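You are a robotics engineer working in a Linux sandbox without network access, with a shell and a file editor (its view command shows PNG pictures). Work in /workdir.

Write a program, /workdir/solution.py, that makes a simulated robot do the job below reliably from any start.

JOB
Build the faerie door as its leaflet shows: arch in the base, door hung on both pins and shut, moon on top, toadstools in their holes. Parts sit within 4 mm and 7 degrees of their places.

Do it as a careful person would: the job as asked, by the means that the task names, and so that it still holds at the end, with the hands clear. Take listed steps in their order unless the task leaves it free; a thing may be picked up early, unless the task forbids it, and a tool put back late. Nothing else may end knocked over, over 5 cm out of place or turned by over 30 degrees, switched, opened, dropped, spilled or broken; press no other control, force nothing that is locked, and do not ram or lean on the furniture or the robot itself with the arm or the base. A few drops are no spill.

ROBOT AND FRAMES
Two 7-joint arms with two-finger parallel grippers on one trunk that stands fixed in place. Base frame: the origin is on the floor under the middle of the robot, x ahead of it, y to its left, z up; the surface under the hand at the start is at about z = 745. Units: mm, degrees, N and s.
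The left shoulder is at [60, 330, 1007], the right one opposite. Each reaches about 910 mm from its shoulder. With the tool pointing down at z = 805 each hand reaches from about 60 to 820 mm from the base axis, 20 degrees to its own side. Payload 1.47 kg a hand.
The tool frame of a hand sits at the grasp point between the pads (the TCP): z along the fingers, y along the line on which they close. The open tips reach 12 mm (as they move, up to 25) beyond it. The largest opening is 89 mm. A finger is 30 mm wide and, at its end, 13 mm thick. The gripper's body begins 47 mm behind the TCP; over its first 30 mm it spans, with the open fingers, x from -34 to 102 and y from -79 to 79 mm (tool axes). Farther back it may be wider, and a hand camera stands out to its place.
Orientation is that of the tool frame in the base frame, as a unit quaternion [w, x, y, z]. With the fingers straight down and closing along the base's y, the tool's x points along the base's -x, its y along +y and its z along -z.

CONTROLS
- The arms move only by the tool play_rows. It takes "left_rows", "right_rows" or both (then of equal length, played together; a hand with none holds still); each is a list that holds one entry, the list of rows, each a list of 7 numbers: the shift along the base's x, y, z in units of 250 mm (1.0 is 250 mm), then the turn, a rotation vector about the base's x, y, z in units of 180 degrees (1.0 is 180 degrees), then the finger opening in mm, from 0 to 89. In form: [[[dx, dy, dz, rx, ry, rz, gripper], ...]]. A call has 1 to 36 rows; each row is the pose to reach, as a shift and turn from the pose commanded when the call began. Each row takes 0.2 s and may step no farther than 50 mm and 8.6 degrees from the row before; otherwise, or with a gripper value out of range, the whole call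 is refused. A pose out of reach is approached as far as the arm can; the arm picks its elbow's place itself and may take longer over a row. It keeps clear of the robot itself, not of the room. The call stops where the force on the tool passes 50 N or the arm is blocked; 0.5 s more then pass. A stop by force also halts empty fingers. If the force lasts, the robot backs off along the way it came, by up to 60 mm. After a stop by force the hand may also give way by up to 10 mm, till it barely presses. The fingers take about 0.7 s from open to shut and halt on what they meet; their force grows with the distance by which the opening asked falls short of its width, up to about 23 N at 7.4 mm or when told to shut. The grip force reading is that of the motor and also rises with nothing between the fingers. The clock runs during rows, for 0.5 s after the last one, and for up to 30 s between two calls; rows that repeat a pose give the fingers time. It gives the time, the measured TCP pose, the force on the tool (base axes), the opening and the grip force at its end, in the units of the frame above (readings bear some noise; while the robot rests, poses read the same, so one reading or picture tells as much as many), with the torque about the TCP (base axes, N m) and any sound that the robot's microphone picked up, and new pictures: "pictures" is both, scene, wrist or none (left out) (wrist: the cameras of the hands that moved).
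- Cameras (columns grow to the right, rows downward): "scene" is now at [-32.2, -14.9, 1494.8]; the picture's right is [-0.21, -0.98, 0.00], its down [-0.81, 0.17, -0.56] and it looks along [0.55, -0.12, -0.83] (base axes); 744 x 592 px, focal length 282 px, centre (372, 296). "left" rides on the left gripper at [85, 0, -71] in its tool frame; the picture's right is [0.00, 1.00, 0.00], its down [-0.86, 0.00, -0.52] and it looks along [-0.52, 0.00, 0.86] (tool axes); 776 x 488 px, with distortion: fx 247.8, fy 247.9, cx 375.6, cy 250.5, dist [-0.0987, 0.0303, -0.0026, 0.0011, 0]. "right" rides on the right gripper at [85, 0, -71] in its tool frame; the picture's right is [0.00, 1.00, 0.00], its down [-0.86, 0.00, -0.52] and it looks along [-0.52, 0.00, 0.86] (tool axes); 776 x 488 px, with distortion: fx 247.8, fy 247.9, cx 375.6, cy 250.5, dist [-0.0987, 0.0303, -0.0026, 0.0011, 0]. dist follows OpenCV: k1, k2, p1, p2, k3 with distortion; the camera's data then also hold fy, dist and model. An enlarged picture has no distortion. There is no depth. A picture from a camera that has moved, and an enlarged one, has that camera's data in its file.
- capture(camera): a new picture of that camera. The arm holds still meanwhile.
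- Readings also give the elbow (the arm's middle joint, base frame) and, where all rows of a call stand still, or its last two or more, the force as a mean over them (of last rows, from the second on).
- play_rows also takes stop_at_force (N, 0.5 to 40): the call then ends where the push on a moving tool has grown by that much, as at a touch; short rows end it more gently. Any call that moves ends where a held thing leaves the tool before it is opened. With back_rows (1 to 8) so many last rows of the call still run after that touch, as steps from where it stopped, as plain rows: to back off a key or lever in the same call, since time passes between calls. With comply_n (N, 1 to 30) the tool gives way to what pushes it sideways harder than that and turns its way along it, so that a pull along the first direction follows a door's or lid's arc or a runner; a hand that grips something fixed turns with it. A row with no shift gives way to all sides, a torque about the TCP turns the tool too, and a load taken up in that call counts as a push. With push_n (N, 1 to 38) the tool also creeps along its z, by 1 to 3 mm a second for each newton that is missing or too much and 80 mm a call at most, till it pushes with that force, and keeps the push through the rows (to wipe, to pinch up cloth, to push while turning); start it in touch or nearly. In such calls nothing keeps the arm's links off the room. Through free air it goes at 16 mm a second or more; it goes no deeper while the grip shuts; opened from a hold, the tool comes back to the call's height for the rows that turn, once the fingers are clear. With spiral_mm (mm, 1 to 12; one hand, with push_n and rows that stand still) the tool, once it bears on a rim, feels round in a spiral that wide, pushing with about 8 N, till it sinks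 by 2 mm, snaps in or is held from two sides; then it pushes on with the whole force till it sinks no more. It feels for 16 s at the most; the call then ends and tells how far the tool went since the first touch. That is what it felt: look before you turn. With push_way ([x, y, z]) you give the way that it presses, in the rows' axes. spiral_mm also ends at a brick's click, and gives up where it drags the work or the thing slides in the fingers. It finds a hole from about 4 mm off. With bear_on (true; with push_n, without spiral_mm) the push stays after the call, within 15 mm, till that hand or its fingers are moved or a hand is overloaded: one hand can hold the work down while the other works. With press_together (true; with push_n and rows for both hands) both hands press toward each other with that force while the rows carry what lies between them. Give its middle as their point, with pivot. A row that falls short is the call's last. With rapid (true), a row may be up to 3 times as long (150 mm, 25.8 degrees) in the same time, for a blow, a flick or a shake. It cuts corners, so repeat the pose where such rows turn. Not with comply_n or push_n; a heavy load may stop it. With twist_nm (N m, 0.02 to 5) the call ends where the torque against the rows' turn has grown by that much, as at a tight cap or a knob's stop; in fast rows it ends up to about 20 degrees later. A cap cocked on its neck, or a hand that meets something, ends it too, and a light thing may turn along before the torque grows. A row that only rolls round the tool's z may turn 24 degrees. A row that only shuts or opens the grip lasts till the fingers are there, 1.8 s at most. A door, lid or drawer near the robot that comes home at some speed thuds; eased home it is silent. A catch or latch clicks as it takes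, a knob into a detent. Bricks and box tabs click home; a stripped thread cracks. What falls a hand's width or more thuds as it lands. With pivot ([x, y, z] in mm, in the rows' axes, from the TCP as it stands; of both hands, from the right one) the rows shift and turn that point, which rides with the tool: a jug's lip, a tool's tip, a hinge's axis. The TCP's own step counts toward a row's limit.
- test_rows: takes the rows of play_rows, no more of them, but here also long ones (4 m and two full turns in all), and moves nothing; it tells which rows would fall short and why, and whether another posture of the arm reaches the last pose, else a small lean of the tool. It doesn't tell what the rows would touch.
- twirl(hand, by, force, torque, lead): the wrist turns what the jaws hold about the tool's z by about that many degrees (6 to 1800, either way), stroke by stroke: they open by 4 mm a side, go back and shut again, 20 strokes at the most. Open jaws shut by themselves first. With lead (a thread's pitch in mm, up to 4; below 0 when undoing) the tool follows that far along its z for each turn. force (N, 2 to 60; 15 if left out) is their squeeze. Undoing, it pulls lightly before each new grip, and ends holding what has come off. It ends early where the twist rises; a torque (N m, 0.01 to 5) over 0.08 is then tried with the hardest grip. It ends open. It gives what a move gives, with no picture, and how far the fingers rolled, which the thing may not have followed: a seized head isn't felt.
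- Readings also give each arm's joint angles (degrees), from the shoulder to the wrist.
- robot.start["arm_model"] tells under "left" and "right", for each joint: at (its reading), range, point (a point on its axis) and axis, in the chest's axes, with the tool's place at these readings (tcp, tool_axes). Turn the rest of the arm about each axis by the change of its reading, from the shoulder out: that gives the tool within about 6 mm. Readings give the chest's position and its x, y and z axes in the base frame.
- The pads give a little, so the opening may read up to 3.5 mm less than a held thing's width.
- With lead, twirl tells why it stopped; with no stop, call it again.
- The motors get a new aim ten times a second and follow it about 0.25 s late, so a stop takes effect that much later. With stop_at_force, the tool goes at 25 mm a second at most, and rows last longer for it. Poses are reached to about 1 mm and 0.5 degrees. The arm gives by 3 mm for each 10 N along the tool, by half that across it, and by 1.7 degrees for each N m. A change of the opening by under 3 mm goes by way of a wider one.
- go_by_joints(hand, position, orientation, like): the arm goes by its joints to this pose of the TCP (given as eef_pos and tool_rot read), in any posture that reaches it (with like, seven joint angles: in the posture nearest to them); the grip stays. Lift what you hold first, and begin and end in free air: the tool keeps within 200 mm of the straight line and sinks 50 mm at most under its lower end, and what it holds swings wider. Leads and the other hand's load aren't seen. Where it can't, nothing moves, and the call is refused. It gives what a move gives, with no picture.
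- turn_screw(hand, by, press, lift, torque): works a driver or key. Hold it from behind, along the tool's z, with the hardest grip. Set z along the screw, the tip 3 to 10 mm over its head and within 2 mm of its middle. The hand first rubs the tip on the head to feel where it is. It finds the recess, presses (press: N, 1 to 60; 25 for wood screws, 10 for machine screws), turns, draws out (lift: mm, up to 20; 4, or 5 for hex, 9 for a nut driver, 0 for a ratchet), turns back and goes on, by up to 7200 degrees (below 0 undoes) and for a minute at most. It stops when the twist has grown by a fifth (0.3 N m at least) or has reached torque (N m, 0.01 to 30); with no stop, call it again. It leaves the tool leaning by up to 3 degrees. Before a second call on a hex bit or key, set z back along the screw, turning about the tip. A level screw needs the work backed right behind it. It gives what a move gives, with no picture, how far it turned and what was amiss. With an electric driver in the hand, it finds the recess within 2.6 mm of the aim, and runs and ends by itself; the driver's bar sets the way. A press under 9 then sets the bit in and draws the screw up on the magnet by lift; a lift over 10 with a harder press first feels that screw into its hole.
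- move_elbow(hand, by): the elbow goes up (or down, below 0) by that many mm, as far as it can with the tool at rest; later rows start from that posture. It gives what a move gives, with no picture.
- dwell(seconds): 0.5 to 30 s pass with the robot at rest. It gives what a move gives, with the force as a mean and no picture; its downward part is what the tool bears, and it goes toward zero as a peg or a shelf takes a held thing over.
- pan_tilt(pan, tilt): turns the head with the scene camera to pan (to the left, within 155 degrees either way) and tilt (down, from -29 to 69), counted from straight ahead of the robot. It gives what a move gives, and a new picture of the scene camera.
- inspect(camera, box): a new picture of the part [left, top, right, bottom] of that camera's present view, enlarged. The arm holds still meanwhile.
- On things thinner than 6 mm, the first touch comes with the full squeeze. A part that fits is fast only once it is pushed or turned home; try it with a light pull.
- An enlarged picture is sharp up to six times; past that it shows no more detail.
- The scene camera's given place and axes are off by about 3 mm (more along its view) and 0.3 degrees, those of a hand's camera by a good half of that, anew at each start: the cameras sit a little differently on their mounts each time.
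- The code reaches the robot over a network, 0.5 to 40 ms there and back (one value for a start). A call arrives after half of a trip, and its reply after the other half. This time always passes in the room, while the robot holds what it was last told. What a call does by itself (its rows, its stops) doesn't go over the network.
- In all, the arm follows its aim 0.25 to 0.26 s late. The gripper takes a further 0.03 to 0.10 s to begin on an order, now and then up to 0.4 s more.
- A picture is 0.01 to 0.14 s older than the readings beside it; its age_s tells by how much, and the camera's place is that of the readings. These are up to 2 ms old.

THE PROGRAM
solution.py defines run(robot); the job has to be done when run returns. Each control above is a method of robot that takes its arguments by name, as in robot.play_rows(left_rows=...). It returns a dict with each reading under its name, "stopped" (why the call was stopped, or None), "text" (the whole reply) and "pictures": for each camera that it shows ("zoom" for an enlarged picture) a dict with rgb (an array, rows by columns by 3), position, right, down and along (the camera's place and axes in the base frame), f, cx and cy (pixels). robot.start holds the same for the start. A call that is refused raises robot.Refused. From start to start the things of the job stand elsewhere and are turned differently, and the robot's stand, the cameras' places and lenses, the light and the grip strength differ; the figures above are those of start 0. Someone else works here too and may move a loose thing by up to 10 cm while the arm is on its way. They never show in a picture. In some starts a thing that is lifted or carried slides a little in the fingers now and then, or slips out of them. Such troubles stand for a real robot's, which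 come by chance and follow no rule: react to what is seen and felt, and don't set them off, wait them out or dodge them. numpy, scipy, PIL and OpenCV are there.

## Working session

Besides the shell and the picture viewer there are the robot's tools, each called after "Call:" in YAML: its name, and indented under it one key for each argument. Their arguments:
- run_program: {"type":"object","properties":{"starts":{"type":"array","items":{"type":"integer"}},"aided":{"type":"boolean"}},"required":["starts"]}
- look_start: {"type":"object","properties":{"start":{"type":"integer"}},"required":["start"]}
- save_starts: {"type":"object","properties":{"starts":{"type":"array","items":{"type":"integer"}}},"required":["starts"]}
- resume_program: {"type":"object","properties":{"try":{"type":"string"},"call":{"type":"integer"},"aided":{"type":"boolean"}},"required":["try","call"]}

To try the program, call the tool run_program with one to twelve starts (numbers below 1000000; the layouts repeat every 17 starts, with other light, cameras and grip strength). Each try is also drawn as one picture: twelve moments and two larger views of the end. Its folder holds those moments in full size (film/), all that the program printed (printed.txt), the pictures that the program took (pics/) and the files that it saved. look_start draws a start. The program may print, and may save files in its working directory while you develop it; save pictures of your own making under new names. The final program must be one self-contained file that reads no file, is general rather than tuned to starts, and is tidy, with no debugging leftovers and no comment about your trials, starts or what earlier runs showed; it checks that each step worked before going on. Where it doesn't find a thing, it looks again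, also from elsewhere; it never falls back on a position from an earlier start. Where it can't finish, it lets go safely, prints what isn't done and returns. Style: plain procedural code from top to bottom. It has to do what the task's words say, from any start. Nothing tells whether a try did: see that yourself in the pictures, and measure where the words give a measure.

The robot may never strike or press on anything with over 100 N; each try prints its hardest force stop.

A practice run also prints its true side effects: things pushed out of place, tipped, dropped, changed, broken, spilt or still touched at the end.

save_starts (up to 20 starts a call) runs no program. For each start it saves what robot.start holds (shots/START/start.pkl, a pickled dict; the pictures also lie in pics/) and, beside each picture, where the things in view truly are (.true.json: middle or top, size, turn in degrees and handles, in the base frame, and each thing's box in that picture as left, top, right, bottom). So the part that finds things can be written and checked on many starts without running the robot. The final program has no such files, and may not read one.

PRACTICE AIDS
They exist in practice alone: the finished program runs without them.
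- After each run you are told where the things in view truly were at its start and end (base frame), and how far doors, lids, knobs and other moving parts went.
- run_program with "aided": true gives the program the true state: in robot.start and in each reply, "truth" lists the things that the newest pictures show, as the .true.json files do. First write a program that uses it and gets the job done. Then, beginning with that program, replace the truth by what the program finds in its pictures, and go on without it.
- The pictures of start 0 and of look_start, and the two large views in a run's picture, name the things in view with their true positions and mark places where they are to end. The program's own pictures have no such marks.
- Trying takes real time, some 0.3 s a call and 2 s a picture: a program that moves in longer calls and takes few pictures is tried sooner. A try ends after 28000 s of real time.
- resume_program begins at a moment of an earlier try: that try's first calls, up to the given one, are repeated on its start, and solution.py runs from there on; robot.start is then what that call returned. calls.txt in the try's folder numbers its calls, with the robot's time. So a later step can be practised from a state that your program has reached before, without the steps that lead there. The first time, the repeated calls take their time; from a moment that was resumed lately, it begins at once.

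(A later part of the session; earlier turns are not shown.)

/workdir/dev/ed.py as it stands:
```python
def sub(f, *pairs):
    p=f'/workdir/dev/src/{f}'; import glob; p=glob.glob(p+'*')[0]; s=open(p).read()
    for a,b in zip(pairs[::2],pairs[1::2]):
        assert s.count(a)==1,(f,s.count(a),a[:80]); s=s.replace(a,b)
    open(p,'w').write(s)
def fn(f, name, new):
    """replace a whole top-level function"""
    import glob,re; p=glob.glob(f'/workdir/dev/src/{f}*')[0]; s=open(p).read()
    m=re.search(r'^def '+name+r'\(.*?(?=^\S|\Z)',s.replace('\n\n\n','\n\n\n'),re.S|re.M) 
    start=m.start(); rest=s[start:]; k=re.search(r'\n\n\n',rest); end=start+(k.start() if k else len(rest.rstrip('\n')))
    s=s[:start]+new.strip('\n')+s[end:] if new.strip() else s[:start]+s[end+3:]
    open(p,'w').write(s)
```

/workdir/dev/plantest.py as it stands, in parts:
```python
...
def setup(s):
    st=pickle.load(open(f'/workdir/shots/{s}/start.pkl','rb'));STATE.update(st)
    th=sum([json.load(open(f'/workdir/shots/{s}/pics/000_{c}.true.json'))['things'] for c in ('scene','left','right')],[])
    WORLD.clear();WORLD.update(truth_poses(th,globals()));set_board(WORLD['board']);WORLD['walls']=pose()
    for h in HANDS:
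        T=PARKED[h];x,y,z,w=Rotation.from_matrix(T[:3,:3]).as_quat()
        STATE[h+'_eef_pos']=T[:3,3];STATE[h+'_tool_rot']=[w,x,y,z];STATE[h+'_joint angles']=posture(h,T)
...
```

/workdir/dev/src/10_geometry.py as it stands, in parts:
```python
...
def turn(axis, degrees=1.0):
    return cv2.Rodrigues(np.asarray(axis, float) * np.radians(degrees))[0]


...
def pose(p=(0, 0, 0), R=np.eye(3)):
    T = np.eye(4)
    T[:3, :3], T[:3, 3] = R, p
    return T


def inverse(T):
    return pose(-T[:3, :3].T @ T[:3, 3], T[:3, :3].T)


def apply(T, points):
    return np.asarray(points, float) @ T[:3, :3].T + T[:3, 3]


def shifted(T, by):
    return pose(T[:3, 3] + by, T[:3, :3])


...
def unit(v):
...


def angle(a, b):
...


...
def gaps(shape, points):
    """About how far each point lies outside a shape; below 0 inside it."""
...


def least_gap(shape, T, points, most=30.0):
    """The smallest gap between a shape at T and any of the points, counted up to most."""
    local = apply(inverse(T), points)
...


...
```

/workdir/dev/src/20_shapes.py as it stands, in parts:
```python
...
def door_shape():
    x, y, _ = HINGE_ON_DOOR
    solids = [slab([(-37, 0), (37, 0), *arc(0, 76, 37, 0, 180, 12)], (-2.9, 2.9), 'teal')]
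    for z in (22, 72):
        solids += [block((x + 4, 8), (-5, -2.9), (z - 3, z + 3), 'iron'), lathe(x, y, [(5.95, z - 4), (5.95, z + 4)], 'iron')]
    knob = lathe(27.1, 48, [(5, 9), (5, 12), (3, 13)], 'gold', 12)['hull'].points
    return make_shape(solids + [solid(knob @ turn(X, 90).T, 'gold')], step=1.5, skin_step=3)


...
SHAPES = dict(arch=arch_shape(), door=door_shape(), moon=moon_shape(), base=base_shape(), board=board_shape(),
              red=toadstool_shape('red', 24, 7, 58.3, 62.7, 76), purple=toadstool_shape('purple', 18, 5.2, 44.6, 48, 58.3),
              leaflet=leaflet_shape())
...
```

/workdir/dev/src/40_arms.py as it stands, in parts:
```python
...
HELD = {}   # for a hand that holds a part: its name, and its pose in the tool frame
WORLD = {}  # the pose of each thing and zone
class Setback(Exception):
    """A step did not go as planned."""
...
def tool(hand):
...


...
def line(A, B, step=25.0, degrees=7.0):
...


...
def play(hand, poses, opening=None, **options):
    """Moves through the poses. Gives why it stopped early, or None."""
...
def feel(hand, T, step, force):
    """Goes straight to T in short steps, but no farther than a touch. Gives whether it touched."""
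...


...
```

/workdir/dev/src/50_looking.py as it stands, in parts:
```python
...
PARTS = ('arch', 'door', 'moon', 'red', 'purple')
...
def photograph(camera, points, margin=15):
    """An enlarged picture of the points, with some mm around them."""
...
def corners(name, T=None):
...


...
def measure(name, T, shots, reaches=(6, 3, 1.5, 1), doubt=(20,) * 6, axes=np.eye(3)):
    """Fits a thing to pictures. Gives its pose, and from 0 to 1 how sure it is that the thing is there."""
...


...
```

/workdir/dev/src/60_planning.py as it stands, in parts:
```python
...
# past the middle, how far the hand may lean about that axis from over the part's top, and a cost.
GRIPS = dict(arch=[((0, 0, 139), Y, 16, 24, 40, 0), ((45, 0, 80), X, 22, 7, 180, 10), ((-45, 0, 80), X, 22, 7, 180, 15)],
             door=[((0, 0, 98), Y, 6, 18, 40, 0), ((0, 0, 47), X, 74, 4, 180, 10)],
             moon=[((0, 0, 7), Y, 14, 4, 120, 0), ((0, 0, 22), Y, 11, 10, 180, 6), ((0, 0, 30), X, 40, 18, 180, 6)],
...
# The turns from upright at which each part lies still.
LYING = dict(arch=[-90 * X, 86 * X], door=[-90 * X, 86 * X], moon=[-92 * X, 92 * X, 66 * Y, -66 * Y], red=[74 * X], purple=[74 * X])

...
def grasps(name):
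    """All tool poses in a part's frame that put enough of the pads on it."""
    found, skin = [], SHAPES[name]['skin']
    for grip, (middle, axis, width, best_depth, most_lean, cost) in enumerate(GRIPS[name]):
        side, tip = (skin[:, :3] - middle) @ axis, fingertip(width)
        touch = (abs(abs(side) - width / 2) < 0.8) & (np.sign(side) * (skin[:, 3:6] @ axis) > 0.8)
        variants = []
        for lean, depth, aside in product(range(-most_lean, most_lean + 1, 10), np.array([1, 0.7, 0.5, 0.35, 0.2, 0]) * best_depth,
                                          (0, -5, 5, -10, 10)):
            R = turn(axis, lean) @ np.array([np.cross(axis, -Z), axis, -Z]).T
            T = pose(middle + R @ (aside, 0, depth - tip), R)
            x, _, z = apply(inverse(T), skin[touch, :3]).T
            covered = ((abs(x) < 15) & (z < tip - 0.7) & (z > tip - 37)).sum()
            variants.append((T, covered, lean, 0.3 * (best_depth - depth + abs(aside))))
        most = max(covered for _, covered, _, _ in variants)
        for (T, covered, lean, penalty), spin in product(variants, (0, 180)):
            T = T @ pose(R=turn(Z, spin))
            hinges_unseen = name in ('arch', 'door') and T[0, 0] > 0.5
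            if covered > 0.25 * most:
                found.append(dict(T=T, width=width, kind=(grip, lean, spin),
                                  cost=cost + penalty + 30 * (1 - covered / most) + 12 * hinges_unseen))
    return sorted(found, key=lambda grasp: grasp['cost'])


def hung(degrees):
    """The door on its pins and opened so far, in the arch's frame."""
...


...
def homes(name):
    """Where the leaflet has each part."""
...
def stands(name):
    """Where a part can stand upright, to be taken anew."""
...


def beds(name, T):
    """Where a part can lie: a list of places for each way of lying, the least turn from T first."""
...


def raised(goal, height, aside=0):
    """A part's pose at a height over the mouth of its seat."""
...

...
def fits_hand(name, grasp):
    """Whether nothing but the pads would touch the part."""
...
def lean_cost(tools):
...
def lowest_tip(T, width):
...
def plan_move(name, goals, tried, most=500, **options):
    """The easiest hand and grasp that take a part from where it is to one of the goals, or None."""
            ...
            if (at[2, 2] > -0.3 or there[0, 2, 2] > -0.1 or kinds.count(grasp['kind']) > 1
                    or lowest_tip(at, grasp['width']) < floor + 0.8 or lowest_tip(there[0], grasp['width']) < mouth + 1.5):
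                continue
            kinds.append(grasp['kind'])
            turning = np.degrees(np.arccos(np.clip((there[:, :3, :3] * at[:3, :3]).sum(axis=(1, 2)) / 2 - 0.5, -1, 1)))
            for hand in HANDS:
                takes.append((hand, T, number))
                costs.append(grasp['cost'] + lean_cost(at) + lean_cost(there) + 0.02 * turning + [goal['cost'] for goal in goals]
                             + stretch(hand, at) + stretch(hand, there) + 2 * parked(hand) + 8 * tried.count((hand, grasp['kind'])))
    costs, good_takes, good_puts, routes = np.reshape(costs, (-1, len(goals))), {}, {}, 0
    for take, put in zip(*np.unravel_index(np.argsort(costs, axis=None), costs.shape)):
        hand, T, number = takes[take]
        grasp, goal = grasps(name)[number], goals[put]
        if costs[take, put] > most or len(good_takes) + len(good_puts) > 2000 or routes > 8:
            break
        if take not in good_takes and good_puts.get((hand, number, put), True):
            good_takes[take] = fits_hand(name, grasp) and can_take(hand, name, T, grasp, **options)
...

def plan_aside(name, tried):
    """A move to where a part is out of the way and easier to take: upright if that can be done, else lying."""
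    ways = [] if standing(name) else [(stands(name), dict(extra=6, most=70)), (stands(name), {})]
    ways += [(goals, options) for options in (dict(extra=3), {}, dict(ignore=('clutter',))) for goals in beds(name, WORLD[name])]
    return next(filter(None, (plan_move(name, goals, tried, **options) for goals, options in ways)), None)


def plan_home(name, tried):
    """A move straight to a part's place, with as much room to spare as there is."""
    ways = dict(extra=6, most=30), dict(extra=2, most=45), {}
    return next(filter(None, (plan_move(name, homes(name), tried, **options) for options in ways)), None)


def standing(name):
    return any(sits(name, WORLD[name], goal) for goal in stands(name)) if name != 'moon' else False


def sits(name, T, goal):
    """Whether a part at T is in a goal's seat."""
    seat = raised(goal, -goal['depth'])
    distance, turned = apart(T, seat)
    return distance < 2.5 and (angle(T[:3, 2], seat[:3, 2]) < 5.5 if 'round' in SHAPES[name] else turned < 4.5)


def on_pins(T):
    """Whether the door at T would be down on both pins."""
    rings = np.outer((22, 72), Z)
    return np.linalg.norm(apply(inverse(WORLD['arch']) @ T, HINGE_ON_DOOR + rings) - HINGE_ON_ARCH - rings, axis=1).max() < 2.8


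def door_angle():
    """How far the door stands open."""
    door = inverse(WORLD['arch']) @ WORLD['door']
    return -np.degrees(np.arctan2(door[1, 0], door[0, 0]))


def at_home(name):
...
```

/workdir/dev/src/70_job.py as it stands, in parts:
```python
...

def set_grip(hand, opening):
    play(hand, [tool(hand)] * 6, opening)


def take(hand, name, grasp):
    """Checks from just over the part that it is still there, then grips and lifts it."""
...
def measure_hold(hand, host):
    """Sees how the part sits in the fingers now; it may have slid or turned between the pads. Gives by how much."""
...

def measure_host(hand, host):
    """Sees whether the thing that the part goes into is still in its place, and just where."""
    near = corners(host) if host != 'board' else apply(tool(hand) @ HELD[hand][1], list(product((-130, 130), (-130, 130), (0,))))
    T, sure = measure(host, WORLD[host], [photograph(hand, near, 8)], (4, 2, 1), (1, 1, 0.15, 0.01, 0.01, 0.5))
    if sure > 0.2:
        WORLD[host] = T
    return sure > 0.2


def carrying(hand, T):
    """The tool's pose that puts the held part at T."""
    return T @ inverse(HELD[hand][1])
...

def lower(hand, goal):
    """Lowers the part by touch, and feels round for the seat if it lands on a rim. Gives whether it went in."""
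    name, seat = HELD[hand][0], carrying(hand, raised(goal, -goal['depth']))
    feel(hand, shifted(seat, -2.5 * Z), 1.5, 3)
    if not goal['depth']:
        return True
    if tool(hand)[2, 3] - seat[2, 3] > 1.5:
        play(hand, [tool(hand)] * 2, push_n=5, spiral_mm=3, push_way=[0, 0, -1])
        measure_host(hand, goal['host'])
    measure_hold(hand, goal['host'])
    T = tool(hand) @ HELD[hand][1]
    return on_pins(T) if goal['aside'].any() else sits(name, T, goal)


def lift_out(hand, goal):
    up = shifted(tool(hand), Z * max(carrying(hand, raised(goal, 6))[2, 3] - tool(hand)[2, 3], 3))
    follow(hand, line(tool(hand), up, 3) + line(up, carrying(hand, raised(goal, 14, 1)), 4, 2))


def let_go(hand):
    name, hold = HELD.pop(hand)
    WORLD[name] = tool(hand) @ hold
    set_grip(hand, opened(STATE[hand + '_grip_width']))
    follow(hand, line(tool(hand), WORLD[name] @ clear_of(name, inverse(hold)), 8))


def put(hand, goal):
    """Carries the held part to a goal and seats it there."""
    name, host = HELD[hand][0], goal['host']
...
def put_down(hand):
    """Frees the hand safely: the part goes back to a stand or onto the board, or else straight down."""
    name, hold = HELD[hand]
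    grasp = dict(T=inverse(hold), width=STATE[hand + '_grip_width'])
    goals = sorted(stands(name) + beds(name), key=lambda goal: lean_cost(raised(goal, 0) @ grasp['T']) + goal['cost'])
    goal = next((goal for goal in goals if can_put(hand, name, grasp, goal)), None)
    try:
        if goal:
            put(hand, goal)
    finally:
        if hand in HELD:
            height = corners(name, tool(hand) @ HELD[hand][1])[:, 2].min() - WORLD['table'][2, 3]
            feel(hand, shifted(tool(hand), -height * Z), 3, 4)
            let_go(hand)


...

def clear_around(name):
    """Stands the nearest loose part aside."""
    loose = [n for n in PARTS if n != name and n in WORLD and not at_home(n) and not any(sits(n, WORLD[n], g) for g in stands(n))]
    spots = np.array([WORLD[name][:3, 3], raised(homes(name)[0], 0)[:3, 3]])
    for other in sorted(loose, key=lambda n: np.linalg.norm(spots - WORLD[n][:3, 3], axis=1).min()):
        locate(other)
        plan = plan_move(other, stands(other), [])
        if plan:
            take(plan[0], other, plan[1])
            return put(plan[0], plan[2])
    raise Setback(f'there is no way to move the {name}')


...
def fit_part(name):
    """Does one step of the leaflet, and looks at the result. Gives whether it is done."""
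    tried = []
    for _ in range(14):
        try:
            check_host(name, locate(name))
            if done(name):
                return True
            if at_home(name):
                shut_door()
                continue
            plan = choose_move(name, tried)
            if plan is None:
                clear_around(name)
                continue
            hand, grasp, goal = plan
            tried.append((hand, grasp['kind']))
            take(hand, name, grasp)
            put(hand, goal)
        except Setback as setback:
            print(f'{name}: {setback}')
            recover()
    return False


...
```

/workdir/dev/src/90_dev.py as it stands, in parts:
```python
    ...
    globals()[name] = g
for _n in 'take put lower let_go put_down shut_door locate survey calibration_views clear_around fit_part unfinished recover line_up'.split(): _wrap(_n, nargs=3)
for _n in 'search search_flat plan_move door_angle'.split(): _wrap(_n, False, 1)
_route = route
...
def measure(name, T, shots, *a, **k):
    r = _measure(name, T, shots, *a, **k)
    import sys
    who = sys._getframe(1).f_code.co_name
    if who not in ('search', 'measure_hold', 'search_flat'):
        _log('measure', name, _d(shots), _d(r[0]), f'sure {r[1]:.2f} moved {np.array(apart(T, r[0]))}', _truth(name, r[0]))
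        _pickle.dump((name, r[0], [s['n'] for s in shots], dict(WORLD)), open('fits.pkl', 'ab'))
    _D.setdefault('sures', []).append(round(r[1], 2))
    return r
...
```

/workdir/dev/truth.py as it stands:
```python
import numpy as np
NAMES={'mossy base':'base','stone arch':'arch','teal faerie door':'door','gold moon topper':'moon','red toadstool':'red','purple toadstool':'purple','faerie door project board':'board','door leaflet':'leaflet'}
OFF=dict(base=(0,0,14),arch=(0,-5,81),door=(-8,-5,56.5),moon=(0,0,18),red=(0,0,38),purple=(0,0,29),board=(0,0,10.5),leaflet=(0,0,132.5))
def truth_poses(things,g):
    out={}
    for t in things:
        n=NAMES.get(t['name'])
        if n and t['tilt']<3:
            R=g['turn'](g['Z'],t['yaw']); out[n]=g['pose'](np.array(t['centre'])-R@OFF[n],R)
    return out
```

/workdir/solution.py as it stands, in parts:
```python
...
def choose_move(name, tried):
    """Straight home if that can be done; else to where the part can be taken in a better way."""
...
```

```bash
cd /workdir; cat > /tmp/e.py <<'EOF'
exec(open('/workdir/dev/ed.py').read())
fn('60','plan_aside','''
def first_plan(name, ways, tried):
    """The plan for the first of the (goals, options) ways that has one, or None."""
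    return next(filter(None, (plan_move(name, goals, tried, **options) for goals, options in ways)), None)
''')
fn('60','plan_home','''
def ways_home(name):
    return [(homes(name), options) for options in (dict(extra=6, most=30), dict(extra=2, most=45), {})]


def ways_to_stand(name):
    return [] if standing(name) else [(stands(name), options) for options in (dict(extra=6, most=70), {})]


def ways_to_lie(name):
    return [(goals, options) for options in (dict(extra=3), {}, dict(ignore=('clutter',))) for goals in beds(name, WORLD[name])]
''')
fn('60','standing','''
def standing(name):
    """Whether a part is in its rack; the moon has none, and stands on the board."""
    T = inverse(WORLD['board']) @ WORLD[name]
    return T[2, 2] > 0.99 and abs(T[2, 3] - 9) < 3 if name == 'moon' else any(sits(name, WORLD[name], goal) for goal in stands(name))


def neighbours(name):
    """The parts still to come that lie loose near a part or near its place, nearest first."""
    spots = np.array([apply(WORLD[name], SHAPES[name]['middle']), raised(homes(name)[0], 0)[:3, 3]])
    later = [n for n in PARTS[PARTS.index(name) + 1:] if n in WORLD and not at_home(n)]
    distance = {n: np.linalg.norm((spots - apply(WORLD[n], SHAPES[n]['middle']))[:, :2], axis=1).min() for n in later}
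    return sorted((n for n in later if distance[n] < 170), key=distance.get)


def blocks(other, name):
    """Whether a part could be put home or stood up if the other were not there."""
    T = WORLD.pop(other)
    plan = first_plan(name, ways_home(name)[-1:] + ways_to_stand(name)[-1:], [])
    WORLD[other] = T
    return plan is not None
''')
fn('70','clear_around','''
def next_move(name, tried):
    """Home if that can be done; else to where the part is easier to take, or a neighbour out of its way.

    Gives the part to move, and the hand, grasp and goal for it.
    """
    plan = first_plan(name, ways_home(name) + ways_to_stand(name), tried)
    if plan:
        return name, *plan
    near = neighbours(name)
    blockers = [other for other in near if blocks(other, name)]
    for mover in blockers + [name] * (not standing(name)) + [other for other in near if other not in blockers]:
        if mover != name:
            locate(mover)
        plan = first_plan(mover, ways_to_stand(mover) * (mover != name) + ways_to_lie(mover), tried)
        if plan:
            return mover, *plan
    plan = plan_move(name, homes(name), tried, ignore=('clutter',))
    if plan is None:
        raise Setback(f'there is no way to move the {name}')
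    return name, *plan
''')
sub('70',"""            plan = choose_move(name, tried)
            if plan is None:
                clear_around(name)
                continue
            hand, grasp, goal = plan
            tried.append((hand, grasp['kind']))
            take(hand, name, grasp)
""","""            mover, hand, grasp, goal = next_move(name, tried)
            tried.append((hand, grasp['kind']))
            take(hand, mover, grasp)
""",
"""    goals = sorted(stands(name) + beds(name), key=lambda goal: lean_cost(raised(goal, 0) @ grasp['T']) + goal['cost'])
""","""    goals = sum(beds(name, tool(hand) @ hold), stands(name))
    goals.sort(key=lambda goal: lean_cost(raised(goal, 0) @ grasp['T']) + goal['cost'])
""")
fn('70','measure_host','''
def measure_host(hand, host):
    """Sees whether the thing that the part goes into is still in its place, and just where. The arch rocks a little in its sockets."""
    near = corners(host) if host != 'board' else apply(tool(hand) @ HELD[hand][1], list(product((-130, 130), (-130, 130), (0,))))
    shots, rocking = [photograph(hand, near, 8)], 0.3 if host == 'arch' else 0.01
    found = [measure(host, WORLD[host], shots, reaches, (1, 1, 0.15, rocking, rocking, 0.5)) for reaches in ((3, 2, 1), (10, 6, 3, 2, 1))]
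    T, sure = max(found, key=lambda candidate: candidate[1])
    if sure > 0.25:
        WORLD[host] = T
    return sure > 0.25
''')
fn('70','lower','''
def lower(hand, goal):
    """Lowers the part by touch, and feels round for the seat if it lands on a rim. Gives whether it went in."""
    name, host, depth = HELD[hand][0], goal['host'], goal['depth']
    seat = carrying(hand, raised(goal, -depth))
    below = shifted(seat, -2.5 * Z)

    def height():
        return tool(hand)[2, 3] - seat[2, 3]

    feel(hand, below, 1.5, 3)
    if not depth:
        return True
    rough = height() > 1.5
    if height() > depth - 3 and host != 'arch':
        play(hand, [tool(hand)] * 2, push_n=5, spiral_mm=3, push_way=[0, 0, -1])
    for aside in PROBES if host == 'arch' else ():
        if height() > depth - 3:
            over = shifted(seat, aside + (depth + 3) * Z)
            play(hand, [shifted(tool(hand), 3 * Z), over, over] + line(over, shifted(below, aside), 1.5), stop_at_force=3)
    if 1.5 < height() <= depth - 3:
        feel(hand, shifted(tool(hand), -(height() + 2.5) * Z), 1, 8)
    if rough:
        measure_host(hand, host)
    measure_hold(hand, host)
    T = tool(hand) @ HELD[hand][1]
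    return on_pins(T) if goal['aside'].any() else sits(name, T, goal)
''')
sub('70',"""def set_grip(hand, opening):""","""# The arch would rock along with a spiral, so its pins are felt for by taps at these offsets.
PROBES = [1.8 * turn(Z, bearing) @ X for bearing in (0, 180, 60, 240, 120, 300)]


def set_grip(hand, opening):""")
sub('90',"calibration_views clear_around fit_part","calibration_views fit_part","'search search_flat plan_move door_angle'","'search search_flat plan_move door_angle blocks next_move'",
"if who not in ('search', 'measure_hold', 'search_flat'):","if who == '<listcomp>': who = sys._getframe(2).f_code.co_name\n    if who == 'measure_part': who = sys._getframe(2 + (sys._getframe(1).f_code.co_name == '<listcomp>')).f_code.co_name\n    if who not in ('search', 'measure_hold', 'search_flat'):")
EOF
python3 /tmp/e.py; python3 --version
cat > dev/chain.py <<'EOF'
"""offline: chains of moves from random lying poses.  chain.py seed count [name]"""
import sys; sys.argv0=sys.argv; __name__='x'
exec(open('/workdir/dev/plantest.py').read())
def locate(name): pass
TOPPLED={5:dict(moon=((326.5,-289.4,752),(0.650,-0.759,-0.04),-139.4)),
 6:dict(moon=((356.2,-265.8,752.6),(-0.834,-0.382,0.40),-154.3),red=((378.6,-349.3,750.1),(0.011,0.906,0.42),-7.8)),
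 15:dict(red=((567.5,151.9,751.0),(0.956,-0.095,0.28),50.7))}
LEAF={15:(738,209,-89)}
def frame(p,z,yaw):
    z=unit(np.array(z));h=np.array([np.cos(np.radians(yaw)),np.sin(np.radians(yaw)),0]);n=np.cross(h,Z)
    x=unit(np.cross(n,z)) if abs(h@z)>.3 else unit(h-z*(h@z));x=x*np.sign(x@h);return pose(p,np.array([x,np.cross(z,x),z]).T)
def full(s):
    setup(s)
    for n,a in TOPPLED.get(s,{}).items(): WORLD[n]=frame(*a)
    if 'leaflet' not in WORLD: WORLD['leaflet']=pose((WORLD['board'][0,3]+300,WORLD['board'][1,3]+210,745),turn(Z,-90))
def seat(n):
    g=homes(n)[0];WORLD[n]=raised(g,-g['depth']) if n!='door' else WORLD['arch']@hung(0)
def chain(n):
    out=[];tried=[]
    for k in range(6):
        t=time.time()
        try: m,h,g,goal=next_move(n,tried)
        except Setback: return False,out+[f'NONE {time.time()-t:.0f}s']
        there=raised(goal,-goal['depth'])
        out.append(f"{m}:{h[0]}{g['kind']}c{g['cost']:.0f} {angle((WORLD[m]@g['T'])[:3,2],-Z):.0f}>{angle((there@g['T'])[:3,2],-Z):.0f} {goal['host'] if goal['host']!='board' else 'stand' if there[2,2]>.9 else 'bed'} {time.time()-t:.0f}s".replace(', ',','))
        WORLD[m]=there
        if goal['host']!='board': seat(n);return True,out
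    return False,out
def drop(n,rng):
    for _ in range(200):
        lean=LYING[n][rng.integers(len(LYING[n]))];R=turn(Z,rng.uniform(0,360))@turn(lean)
        xy=apply(WORLD['board'],(rng.uniform(-260,260),rng.uniform(-170,170),0))
        T=pose(xy+60*Z-R@SHAPES[n]['middle']+Z*40,R)
        gap=lambda T:min(least_gap(SHAPES[m],WORLD[m],apply(T,SHAPES[n]['points'])) for m in WORLD if m not in (n,'clutter','walls'))
        for i in range(150):
            g=gap(T)
            if g<.2: break
            T=shifted(T,-Z*max(g,.2))
        c=apply(T,SHAPES[n]['middle']);low=corners(n,T)[:,2].min()
        sup=min(gaps(SHAPES[m],apply(inverse(WORLD[m]),[(c[0],c[1],low)]))[0] for m in ('table','board','base'))
        if g>-1 and sup<1.5: return T
if sys.argv[1]=='layouts':
    for s in map(int,sys.argv[2:]):
        full(s);out=[]
        for n in PARTS:
            if n not in WORLD: out.append(n+'?');seat(n);continue
            ok,o=chain(n);out+=o
            if not ok: break
        print(s,' | '.join(out),flush=True)
else:
    for k in range(int(sys.argv[1]),int(sys.argv[1])+int(sys.argv[2])):
        rng=np.random.default_rng(k);s=k%17;full(s);n=sys.argv[3] if len(sys.argv)>3 else PARTS[k%5]
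        for m in PARTS[:PARTS.index(n)]: seat(m)
        WORLD[n]=drop(n,rng);B=inverse(WORLD['board'])@WORLD[n];p=apply(B,SHAPES[n]['middle'])
        ok,o=chain(n);print(k,'L',s,n,p.round(),B[2,:3].round(1),'OK ' if ok else 'FAIL',' | '.join(o),flush=True)
EOF
(OMP_NUM_THREADS=1 python3 dev/chain.py layouts 5 6 15 > /tmp/c1.txt 2>&1 &  OMP_NUM_THREADS=1 timeout 500 python3 dev/chain.py 0 30 > /tmp/c2.txt 2>&1; wait); cat /tmp/c1.txt /tmp/c2.txt
```

```text
Python 3.13.15
5 arch:r(0,0,0)c5 0>0 base 1s | door:r(0,0,0)c4 0>0 arch 1s | purple:l(0,0,180)c0 0>0 stand 23s | purple:r(0,-40,0)c2 40>34 bed 21s | moon:l(2,100,0)c21 8>8 bed 8s | moon:l(2,40,180)c20 52>40 stand 2s | moon:r(2,0,0)c6 0>0 arch 1s | red:r(0,0,180)c0 0>0 base 3s | purple:r(0,-40,0)c1 34>40 base 3s
6 arch:r(0,0,0)c5 0>0 base 1s | door:r(0,0,0)c4 0>0 arch 0s | red:r(1,-80,180)c20 15>6 bed 26s | moon:l(0,-50,180)c16 16>50 stand 3s | moon:r(2,0,0)c6 0>0 arch 1s | red:r(0,-40,0)c0 34>40 base 4s | purple:r(0,10,0)c0 10>10 base 3s
15 arch:l(0,0,0)c5 0>0 base 1s | door:r(0,0,0)c4 0>0 arch 0s | moon:r(2,0,180)c6 0>0 arch 1s | red:l(0,-70,0)c1 15>70 base 5s | purple:l(0,0,0)c0 0>0 base 3s
0 L 0 arch [215.  36.  62.] [0.  1.  0.1] OK  arch:r(1,-70,0)c18 16>70 base 2s
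1 L 1 door [-124.   85.   24.] [ 0. -1.  0.] FAIL NONE 1s
2 L 2 moon [82. 21. 53.] [0.9 0.  0.4] OK  moon:r(0,110,180)c6 44>44 bed 5s | moon:l(1,30,0)c24 36>30 arch 1s
3 L 3 red [-211.  -23.   33.] [0.  1.  0.3] OK  red:l(0,-40,0)c2 36>40 base 3s
4 L 4 purple [  6. 162.  17.] [0.  1.  0.3] OK  purple:l(0,-80,0)c2 6>6 bed 13s | purple:r(0,-40,0)c1 34>40 base 3s
5 L 5 arch [  8. -73.  33.] [0.  1.  0.1] FAIL arch:r(1,-90,180)c17 4>4 bed 6s | arch:r(1,-90,0)c17 4>4 bed 7s | arch:r(1,-90,0)c17 4>4 bed 8s | arch:r(1,-90,0)c17 4>4 bed 8s | arch:r(1,-90,0)c17 4>4 bed 8s | arch:r(1,-90,0)c17 4>4 bed 8s
6 L 6 door [69. 59. 51.] [0.  1.  0.1] FAIL NONE 1s
7 L 7 moon [143. -93.  36.] [0.9 0.  0.4] OK  moon:r(0,60,0)c16 6>60 stand 3s | moon:r(2,0,0)c6 0>0 arch 1s
8 L 8 red [192. -37.  62.] [0.  1.  0.3] OK  red:l(0,-40,0)c0 34>40 base 3s
9 L 9 purple [112. 141.  54.] [0.  1.  0.3] FAIL NONE 27s
10 L 10 arch [-189.   64.   33.] [0.  1.  0.1] OK  arch:l(2,-70,0)c29 16>70 base 2s
11 L 11 door [ 63. -45.  24.] [0.  1.  0.1] FAIL door:r(1,-90,0)c19 4>4 bed 1s | door:l(1,-90,180)c19 4>4 bed 1s | door:l(1,-90,180)c19 4>4 bed 1s | door:l(1,-90,180)c19 4>4 bed 1s | door:l(1,-90,180)c19 4>4 bed 1s | door:l(1,-90,180)c19 4>4 bed 1s
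12 L 12 moon [-162. -109.   24.] [-0.9  0.   0.4] OK  moon:r(1,-30,0)c25 36>30 arch 2s
13 L 13 red [-259.  140.   24.] [0.  1.  0.3] OK  red:l(0,-50,0)c0 24>50 base 3s
14 L 14 purple [-72.  69.  38.] [0.  1.  0.3] OK  purple:l(0,-40,0)c2 34>40 base 4s
15 L 15 arch [-184.   74.   35.] [0.  1.  0.1] OK  arch:r(2,-80,0)c28 6>80 base 1s
16 L 16 door [ 157. -107.   24.] [ 0. -1.  0.] FAIL purple:r(0,-40,0)c2 40>34 bed 56s | purple:r(0,-70,0)c1 4>4 bed 59s | purple:r(0,-70,180)c1 4>4 bed 50s | purple:r(0,-70,180)c1 4>4 bed 48s | purple:r(0,-70,180)c1 4>4 bed 48s | purple:r(0,-70,180)c1 4>4 bed 52s
17 L 0 moon [ 30. -45.  24.] [-0.9  0.   0.4] OK  moon:r(1,-30,0)c25 36>30 arch 1s
18 L 1 red [-97.  80.  45.] [0.  1.  0.3] OK  red:l(0,-40,180)c0 34>40 base 4s
19 L 2 purple [221. -77.  26.] [0.  1.  0.3] OK  purple:r(0,-50,0)c1 24>50 base 3s
20 L 3 arch [-223. -136.   17.] [ 0. -1.  0.] OK  arch:l(2,40,180)c41 50>40 stand 2s | arch:r(0,0,0)c5 0>0 base 1s
21 L 4 door [  92. -103.   35.] [0.  1.  0.1] FAIL purple:r(0,0,0)c0 0>0 stand 3s | door:l(1,-90,180)c19 4>4 bed 1s | door:r(1,-90,180)c19 4>4 bed 1s | door:r(1,-90,180)c19 4>4 bed 1s | door:r(1,-90,180)c19 4>4 bed 1s | door:r(1,-90,180)c19 4>4 bed 1s
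22 L 5 moon [-214.   52.   24.] [0.9 0.  0.4] OK  purple:l(0,0,180)c0 0>0 stand 8s | moon:r(1,0,180)c15 66>0 arch 2s
23 L 6 red [-147.   74.   45.] [0.  1.  0.3] OK  red:r(0,-50,180)c2 27>50 base 4s
24 L 7 purple [-49.  25.  26.] [0.  1.  0.3] OK  purple:r(0,-60,180)c1 14>60 base 5s
25 L 8 arch [-162.   75.   29.] [ 0. -1.  0.] OK  arch:l(1,70,180)c26 20>70 base 1s
26 L 9 door [25. 46. 12.] [ 0. -1.  0.] FAIL red:l(0,0,180)c0 0>0 stand 2s | red:r(0,-40,180)c0 40>34 bed 2s | red:r(0,-40,180)c0 34>40 stand 2s | red:r(0,-40,0)c0 40>34 bed 2s | red:r(0,-40,180)c0 34>40 stand 2s | red:r(0,-40,0)c0 40>34 bed 2s
27 L 10 moon [-197.  -60.   16.] [ 0. -1. -0.] OK  moon:r(2,40,180)c20 52>40 arch 2s
28 L 11 red [-89. 108.  33.] [0.  1.  0.3] OK  red:l(0,-40,0)c0 34>40 base 2s
29 L 12 purple [ 3.  7. 26.] [0.  1.  0.3] OK  purple:r(0,-40,0)c1 34>40 base 2s
```

```bash
cd /workdir; cat > /tmp/e.py <<'EOF'
exec(open('/workdir/dev/ed.py').read())
fn('60','blocks','')
sub('60',"((45, 0, 80), X, 22, 7, 180, 10), ((-45, 0, 80), X, 22, 7, 180, 15)]","((45, 0, 65), X, 22, 9, 180, 10), ((-45, 0, 62), X, 22, 9, 180, 15)]",
"((0, 0, 47), X, 74, 4, 180, 10)]","((0, 0, 47), X, 74, 6, 180, 10)]",
"door=[-90 * X, 86 * X]","door=[-90 * X, 90 * X]",
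"""product(range(-most_lean, most_lean + 1, 10), np.array([1, 0.7, 0.5, 0.35, 0.2, 0]) * best_depth,
                                          (0, -5, 5, -10, 10)):""","""product(range(-most_lean, most_lean + 1, 10), range(best_depth, -13, -2), (0, -5, 5, -10, 10)):""",
"if covered > 0.25 * most:","if covered > 0.17 * most:",
"distance[n] < 170","distance[n] < 150")
sub('20',"step=1.5, skin_step=3)","step=1.5, skin_step=2)")
fn('70','next_move','''
def next_move(name, tried):
    """Home if that can be done; else to where the part is easier to take, or a neighbour out of its way.

    Gives the part to move, and the hand, grasp and goal for it.
    """
    plan = first_plan(name, ways_home(name) + ways_to_stand(name), tried)
    if plan:
        return name, *plan
    moved = [mover for mover, _, _ in tried]
    for mover in sorted([name] * (not standing(name)) + neighbours(name), key=moved.count):
        if mover != name:
            locate(mover)
        plan = first_plan(mover, ways_to_stand(mover) * (mover != name) + ways_to_lie(mover), tried)
        if plan:
            return mover, *plan
    plan = plan_move(name, homes(name), tried, ignore=('clutter',))
    if plan is None:
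        raise Setback(f'there is no way to move the {name}')
    return name, *plan
''')
sub('70',"tried.append((hand, grasp['kind']))","tried.append((mover, hand, grasp['kind']))")
sub('60',"tried.count((hand, grasp['kind']))","tried.count((name, hand, grasp['kind']))")
sub('90',"door_angle blocks next_move","door_angle next_move")
s=open('/workdir/dev/chain.py').read().replace("        WORLD[m]=there\n","        WORLD[m]=there;tried.append((m,h,g['kind']))\n");open('/workdir/dev/chain.py','w').write(s)
EOF
python3 /tmp/e.py; export OMP_NUM_THREADS=1; (python3 dev/chain.py layouts 5 6 15 > /tmp/c1.txt 2>&1; timeout 300 python3 dev/chain.py 0 14 arch >> /tmp/c1.txt 2>&1 ) &  timeout 500 python3 dev/chain.py 0 24 door > /tmp/c2.txt 2>&1; wait; cut -c1-260 /tmp/c1.txt /tmp/c2.txt
```

```text
5 arch:r(0,0,0)c5 0>0 base 2s | door:r(0,0,0)c4 0>0 arch 1s | moon:l(2,100,0)c19 8>8 bed 6s | moon:r(2,60,0)c24 32>60 stand 5s | moon:r(2,0,0)c6 0>0 arch 1s | red:r(0,0,180)c0 0>0 base 3s | purple:r(0,0,180)c0 0>0 base 3s
6 arch:r(0,0,0)c5 0>0 base 0s | door:r(0,0,0)c4 0>0 arch 0s | red:r(1,-80,180)c20 15>6 bed 21s | moon:l(0,-50,180)c21 16>50 stand 3s | moon:r(2,0,0)c6 0>0 arch 1s | red:r(0,-40,180)c0 34>40 base 3s | purple:r(0,10,180)c0 10>10 base 2s
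15 arch:l(0,0,0)c5 0>0 base 0s | door:r(0,0,0)c4 0>0 arch 0s | moon:r(2,0,180)c6 0>0 arch 1s | red:l(0,-70,0)c1 15>70 base 4s | purple:l(0,0,0)c0 0>0 base 2s
0 L 0 arch [215.  36.  62.] [0.  1.  0.1] OK  arch:r(1,-70,0)c18 16>70 base 2s
1 L 1 arch [-124.   85.   29.] [ 0. -1.  0.] OK  arch:r(2,60,180)c35 30>60 base 2s
2 L 2 arch [82. 21. 62.] [0.  1.  0.1] OK  arch:r(1,-90,180)c19 4>4 bed 3s | arch:r(2,-40,0)c19 46>40 base 1s
3 L 3 arch [157.  28.  48.] [0.  1.  0.1] OK  arch:r(2,-50,180)c20 36>50 base 1s
4 L 4 arch [-64. 103.  30.] [0.  1.  0.1] OK  arch:l(2,-40,0)c19 46>40 base 1s
5 L 5 arch [  8. -73.  33.] [0.  1.  0.1] OK  arch:l(2,-50,180)c21 36>50 base 1s
6 L 6 arch [69. 59. 49.] [0.  1.  0.1] FAIL arch:r(1,-90,180)c20 4>4 bed 2s | purple:r(0,10,180)c0 10>10 stand 6s | arch:r(1,-90,0)c19 4>4 bed 6s | arch:r(1,-80,0)c19 6>6 bed 5s | arch:r(1,-80,180)c19 6>6 bed 5s | arch:r(2,-80,0)c22 6>6 bed 5s
7 L 7 arch [-160.   65.   33.] [0.  1.  0.1] OK  arch:l(1,-80,180)c19 6>80 base 3s
8 L 8 arch [ 56. -94.  35.] [0.  1.  0.1] OK  arch:l(1,-80,0)c19 6>6 bed 4s | arch:r(2,-40,180)c19 46>40 base 1s
9 L 9 arch [216. 123.  62.] [0.  1.  0.1] OK  arch:l(2,-40,180)c19 46>40 base 1s
10 L 10 arch [-189.   64.   33.] [0.  1.  0.1] OK  arch:l(2,-70,0)c23 16>70 base 2s
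11 L 11 arch [ 63. -45.  33.] [0.  1.  0.1] OK  arch:r(1,-50,0)c17 36>50 base 1s
12 L 12 arch [-140.   58.   29.] [ 0. -1.  0.] OK  arch:r(2,70,180)c33 20>70 base 2s
13 L 13 arch [ 83. -15.  46.] [ 0. -1.  0.] OK  arch:l(1,50,0)c34 40>50 base 1s
0 L 0 door [77. 39. 12.] [ 0. -1.  0.] FAIL door:r(1,90,0)c32 0>0 bed 3s | moon:r(1,-10,0)c16 10>56 bed 4s | door:r(1,90,180)c32 0>0 bed 1s | moon:l(0,-10,0)c13 56>10 stand 1s | door:r(1,90,0)c32 0>0 bed 0s | moon:r(0,-10,0)c13 10>56 bed 4s
1 L 1 door [-124.   85.   24.] [ 0. -1.  0.] FAIL door:l(1,90,180)c32 0>0 bed 2s | red:r(0,0,0)c0 0>0 stand 2s | moon:l(2,0,0)c6 0>0 stand 1s | door:r(1,90,0)c32 0>0 bed 1s | red:r(0,-30,0)c0 30>44 bed 4s | moon:r(0,-40,0)c21 40>26 bed 1s
2 L 2 door [-148. -136.   19.] [0. 1. 0.] OK  door:l(1,-80,180)c18 10>80 stand 1s | door:r(0,0,0)c4 0>0 arch 1s
3 L 3 door [-35.  -7.  12.] [ 0. -1.  0.] FAIL red:l(0,0,180)c0 0>0 stand 2s | door:r(1,90,180)c32 0>0 bed 1s | purple:l(0,0,0)c0 0>0 stand 3s | moon:l(2,0,180)c6 0>0 stand 1s | door:r(1,90,0)c32 0>0 bed 0s | red:r(0,-40,0)c0 40>34 bed 3s
4 L 4 door [ -72. -112.   22.] [0. 1. 0.] OK  door:r(1,-70,180)c19 20>70 stand 4s | door:l(0,0,0)c4 0>0 arch 1s
5 L 5 door [  8. -73.  22.] [0. 1. 0.] OK  door:l(1,-50,0)c25 40>50 stand 1s | door:r(0,0,0)c4 0>0 arch 1s
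6 L 6 door [69. 59. 51.] [0. 1. 0.] FAIL NONE 2s
7 L 7 door [-237. -158.   14.] [0. 1. 0.] OK  door:r(1,-90,180)c18 0>0 bed 2s | door:r(1,-50,180)c25 40>50 stand 2s | red:l(0,0,0)c0 0>0 stand 10s | door:r(0,0,0)c4 0>0 arch 1s
8 L 8 door [-11. -88.  12.] [ 0. -1.  0.] FAIL door:r(1,90,180)c32 0>0 bed 1s | door:l(1,90,0)c32 0>0 bed 1s | door:r(1,90,0)c32 0>0 bed 1s | door:l(1,90,180)c32 0>0 bed 1s | door:l(1,90,0)c32 0>0 bed 1s | door:r(1,90,180)c32 0>0 bed 1s
9 L 9 door [216. 123.  48.] [0. 1. 0.] OK  door:r(1,-70,0)c22 20>20 bed 2s | red:l(0,0,180)c0 0>0 stand 2s | door:r(1,-50,0)c25 40>50 stand 1s | door:l(0,0,0)c4 0>0 arch 1s
10 L 10 door [-189.   64.   26.] [0. 1. 0.] OK  door:l(1,-50,0)c25 40>50 stand 1s | door:r(0,0,0)c4 0>0 arch 2s
11 L 11 door [-17. -76.  22.] [0. 1. 0.] OK  door:r(1,-100,180)c18 10>10 bed 2s | purple:l(0,0,180)c0 0>0 stand 5s | door:l(1,-50,0)c25 40>50 stand 2s | door:l(0,0,0)c4 0>0 arch 0s
12 L 12 door [-162. -109.   22.] [0. 1. 0.] OK  door:l(1,-50,0)c25 40>50 stand 2s | door:r(0,0,0)c4 0>0 arch 1s
13 L 13 door [-217.  -21.   12.] [ 0. -1.  0.] FAIL door:l(1,90,0)c32 0>0 bed 2s | red:r(0,0,0)c0 0>0 stand 2s | door:l(1,90,180)c32 0>0 bed 1s | red:l(0,-40,0)c0 40>34 bed 2s | door:r(1,90,0)c32 0>0 bed 1s | red:r(0,-40,0)c0 34>40 stand 2s
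14 L 14 door [-220. -118.   12.] [ 0. -1.  0.] FAIL door:r(1,90,0)c32 0>0 bed 1s | purple:l(0,0,180)c0 0>0 stand 3s | red:l(0,0,0)c0 0>0 stand 3s | moon:l(2,0,180)c6 0>0 stand 1s | red:r(0,-40,0)c0 40>34 bed 3s | door:l(1,90,180)c32 0>0 bed 1s
15 L 15 door [-184.   74.   34.] [0. 1. 0.] OK  door:l(1,-50,0)c25 40>50 stand 3s | door:r(0,0,0)c4 0>0 arch 0s
16 L 16 door [ 157. -107.   24.] [ 0. -1.  0.] FAIL door:l(1,90,180)c32 0>0 bed 1s | door:r(1,90,0)c32 0>0 bed 0s | door:r(1,90,180)c32 0>0 bed 0s | door:l(1,90,0)c32 0>0 bed 1s | door:r(1,90,0)c32 0>0 bed 1s | door:r(1,90,180)c32 0>0 bed 1s
17 L 0 door [-137.   54.   24.] [ 0. -1.  0.] FAIL door:r(1,90,180)c32 0>0 bed 1s | purple:l(0,-10,180)c0 10>10 stand 5s | moon:r(1,-10,0)c16 10>56 bed 1s | red:l(0,0,0)c0 0>0 stand 2s | door:r(1,90,0)c32 0>0 bed 1s | red:r(0,-40,0)c0 40>34 bed 2s
18 L 1 door [212. 132.  19.] [0. 1. 0.] OK  door:r(1,-90,180)c18 0>0 bed 3s | red:r(0,0,0)c0 0>0 stand 2s | door:r(1,-50,0)c25 40>50 stand 1s | door:l(0,0,0)c4 0>0 arch 1s
19 L 2 door [115. -21.  51.] [0. 1. 0.] OK  door:r(1,-90,180)c18 0>0 bed 2s | door:l(1,-50,0)c25 40>50 stand 1s | door:r(0,0,0)c4 0>0 arch 1s
20 L 3 door [-223. -136.   12.] [ 0. -1.  0.] FAIL door:r(1,90,180)c32 0>0 bed 1s | red:l(0,0,180)c0 0>0 stand 1s | purple:l(0,0,0)c0 0>0 stand 2s | door:l(1,90,0)c32 0>0 bed 1s | moon:l(2,0,180)c6 0>0 stand 1s | moon:l(0,-10,0)c13 10>56 bed 2s
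21 L 4 door [  92. -103.   34.] [0. 1. 0.] OK  purple:r(0,0,180)c0 0>0 stand 3s | door:r(1,-50,0)c25 40>50 stand 1s | door:l(0,0,0)c4 0>0 arch 1s
22 L 5 door [-12. -58.  22.] [0. 1. 0.] OK  door:r(1,-110,180)c17 20>20 bed 1s | door:l(1,-50,0)c25 40>50 stand 1s | door:r(0,0,0)c4 0>0 arch 1s
23 L 6 door [-193. -131.   12.] [ 0. -1.  0.] FAIL door:r(1,90,0)c32 0>0 bed 1s | door:r(1,90,180)c32 0>0 bed 0s | door:l(1,90,0)c32 0>0 bed 0s | door:l(1,90,180)c32 0>0 bed 0s | door:r(1,90,0)c32 0>0 bed 0s | door:r(1,90,180)c32 0>0 bed 1s
```

```bash
cd /workdir; cat > /tmp/t.py <<'EOF'
import sys; sys.argv=['x','0','0']
exec(open('/workdir/dev/chain.py').read())
T=pose((0,0,2.9),turn(X,-90))
G=grasps('door');print(len(G))
from collections import Counter
for lean in (30,40,50,60,70,80,90):
    ok=[g for g in G if g['kind']==(1,lean,0) and lowest_tip(T@g['T'],74)>.8]
    print(lean,len(ok),[(round(g['cost']),round(lowest_tip(T@g['T'],74),1),g['T'][:3,3].round(0).tolist(),fits_hand('door',g)) for g in ok[:4]])
EOF
python3 /tmp/t.py
```

```text
3750
30 0 []
40 0 []
50 0 []
60 0 []
70 0 []
80 2 [(36, np.float64(1.4), [0.0, -18.0, 45.0], False), (40, np.float64(2.3), [0.0, -19.0, 40.0], False)]
90 10 [(25, np.float64(0.9), [0.0, -15.0, 42.0], False), (25, np.float64(0.9), [0.0, -15.0, 47.0], True), (27, np.float64(0.9), [0.0, -15.0, 37.0], False), (28, np.float64(0.9), [0.0, -15.0, 52.0], False)]
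```

```bash
cd /workdir; cat > /tmp/e.py <<'EOF'
exec(open('/workdir/dev/ed.py').read())
sub('60',"if covered > 0.17 * most:","if covered > (0.08 if name == 'door' and grip else 0.25) * most:")
EOF
python3 /tmp/e.py; python3 /tmp/t.py
```

```text
3824
30 1 [(42, np.float64(1.0), [0.0, -19.0, 60.0], False)]
40 1 [(41, np.float64(1.2), [0.0, -20.0, 55.0], False)]
50 1 [(42, np.float64(2.2), [0.0, -21.0, 52.0], True)]
60 1 [(41, np.float64(1.2), [0.0, -20.0, 47.0], True)]
70 2 [(40, np.float64(1.7), [0.0, -19.0, 43.0], False), (41, np.float64(1.9), [0.0, -20.0, 49.0], True)]
80 3 [(36, np.float64(1.4), [0.0, -18.0, 45.0], False), (40, np.float64(2.3), [0.0, -19.0, 40.0], False), (41, np.float64(1.7), [0.0, -18.0, 55.0], False)]
90 10 [(25, np.float64(0.9), [0.0, -15.0, 42.0], False), (25, np.float64(0.9), [0.0, -15.0, 47.0], True), (27, np.float64(0.9), [0.0, -15.0, 37.0], False), (28, np.float64(0.9), [0.0, -15.0, 52.0], False)]
```

```bash
cd /workdir; cat > /tmp/e.py <<'EOF'
exec(open('/workdir/dev/ed.py').read())
sub('60',"""range(best_depth, -13, -2), (0, -5, 5, -10, 10)):""","""range(best_depth, -7, -2), (0, -5, 5, -9, 9, -13, 13)):""")
EOF
python3 /tmp/e.py; python3 /tmp/t.py;  export OMP_NUM_THREADS=1; timeout 500 python3 dev/chain.py 0 12 door > /tmp/c1.txt 2>&1 &  timeout 500 python3 dev/chain.py 12 12 door > /tmp/c2.txt 2>&1; wait; cut -c1-230 /tmp/c1.txt /tmp/c2.txt | grep -- "-1\. "
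```

```text
4436
30 2 [(43, np.float64(1.6), [0.0, -20.0, 55.0], False), (44, np.float64(2.6), [0.0, -21.0, 57.0], False)]
40 3 [(40, np.float64(0.9), [0.0, -20.0, 50.0], True), (43, np.float64(1.7), [0.0, -20.0, 57.0], False), (43, np.float64(2.2), [0.0, -21.0, 52.0], True)]
50 2 [(40, np.float64(1.0), [0.0, -20.0, 47.0], True), (41, np.float64(1.5), [0.0, -20.0, 52.0], True)]
60 1 [(40, np.float64(0.9), [0.0, -20.0, 43.0], True)]
70 5 [(40, np.float64(1.4), [0.0, -19.0, 44.0], False), (40, np.float64(0.8), [0.0, -19.0, 40.0], False), (41, np.float64(1.9), [0.0, -20.0, 49.0], True), (43, np.float64(2.7), [0.0, -20.0, 41.0], False)]
80 7 [(35, np.float64(0.8), [0.0, -17.0, 37.0], False), (36, np.float64(1.4), [0.0, -18.0, 45.0], False), (39, np.float64(2.1), [0.0, -18.0, 41.0], False), (40, np.float64(1.0), [0.0, -17.0, 59.0], False)]
90 14 [(25, np.float64(0.9), [0.0, -15.0, 42.0], False), (25, np.float64(0.9), [0.0, -15.0, 47.0], True), (27, np.float64(0.9), [0.0, -15.0, 38.0], False), (28, np.float64(0.9), [0.0, -15.0, 52.0], False)]
0 L 0 door [77. 39. 12.] [ 0. -1.  0.] OK  door:r(1,90,0)c32 0>0 bed 3s | door:r(1,40,180)c40 50>40 stand 3s | door:r(0,0,0)c4 0>0 arch 1s
1 L 1 door [-124.   85.   24.] [ 0. -1.  0.] OK  door:r(1,40,180)c40 50>40 stand 2s | door:l(0,0,0)c4 0>0 arch 1s
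3 L 3 door [-35.  -7.  12.] [ 0. -1.  0.] OK  door:r(1,110,0)c40 20>20 bed 1s | red:l(0,0,180)c0 0>0 stand 3s | purple:l(0,0,0)c0 0>0 stand 4s | door:r(1,40,180)c40 50>40 stand 1s | door:r(0,0,0)c4 0>0 arch 0s
8 L 8 door [-11. -88.  12.] [ 0. -1.  0.] OK  door:r(1,40,180)c40 50>40 stand 1s | door:r(0,0,0)c4 0>0 arch 0s
13 L 13 door [-217.  -21.   12.] [ 0. -1.  0.] OK  door:l(1,40,180)c40 50>40 stand 1s | door:r(0,0,0)c4 0>0 arch 0s
14 L 14 door [-220. -118.   12.] [ 0. -1.  0.] OK  door:r(1,50,0)c40 40>50 stand 2s | door:r(0,0,0)c4 0>0 arch 1s
16 L 16 door [ 157. -107.   24.] [ 0. -1.  0.] OK  door:r(1,50,180)c40 40>50 stand 2s | door:r(0,0,0)c4 0>0 arch 0s
17 L 0 door [-137.   54.   24.] [ 0. -1.  0.] OK  door:r(1,50,180)c40 40>50 stand 2s | door:r(0,0,0)c4 0>0 arch 1s
20 L 3 door [-223. -136.   12.] [ 0. -1.  0.] OK  door:l(1,40,180)c40 50>40 stand 1s | door:r(0,0,0)c4 0>0 arch 0s
23 L 6 door [-193. -131.   12.] [ 0. -1.  0.] OK  door:r(1,40,180)c40 50>40 stand 2s | door:r(0,0,0)c4 0>0 arch 0s
```

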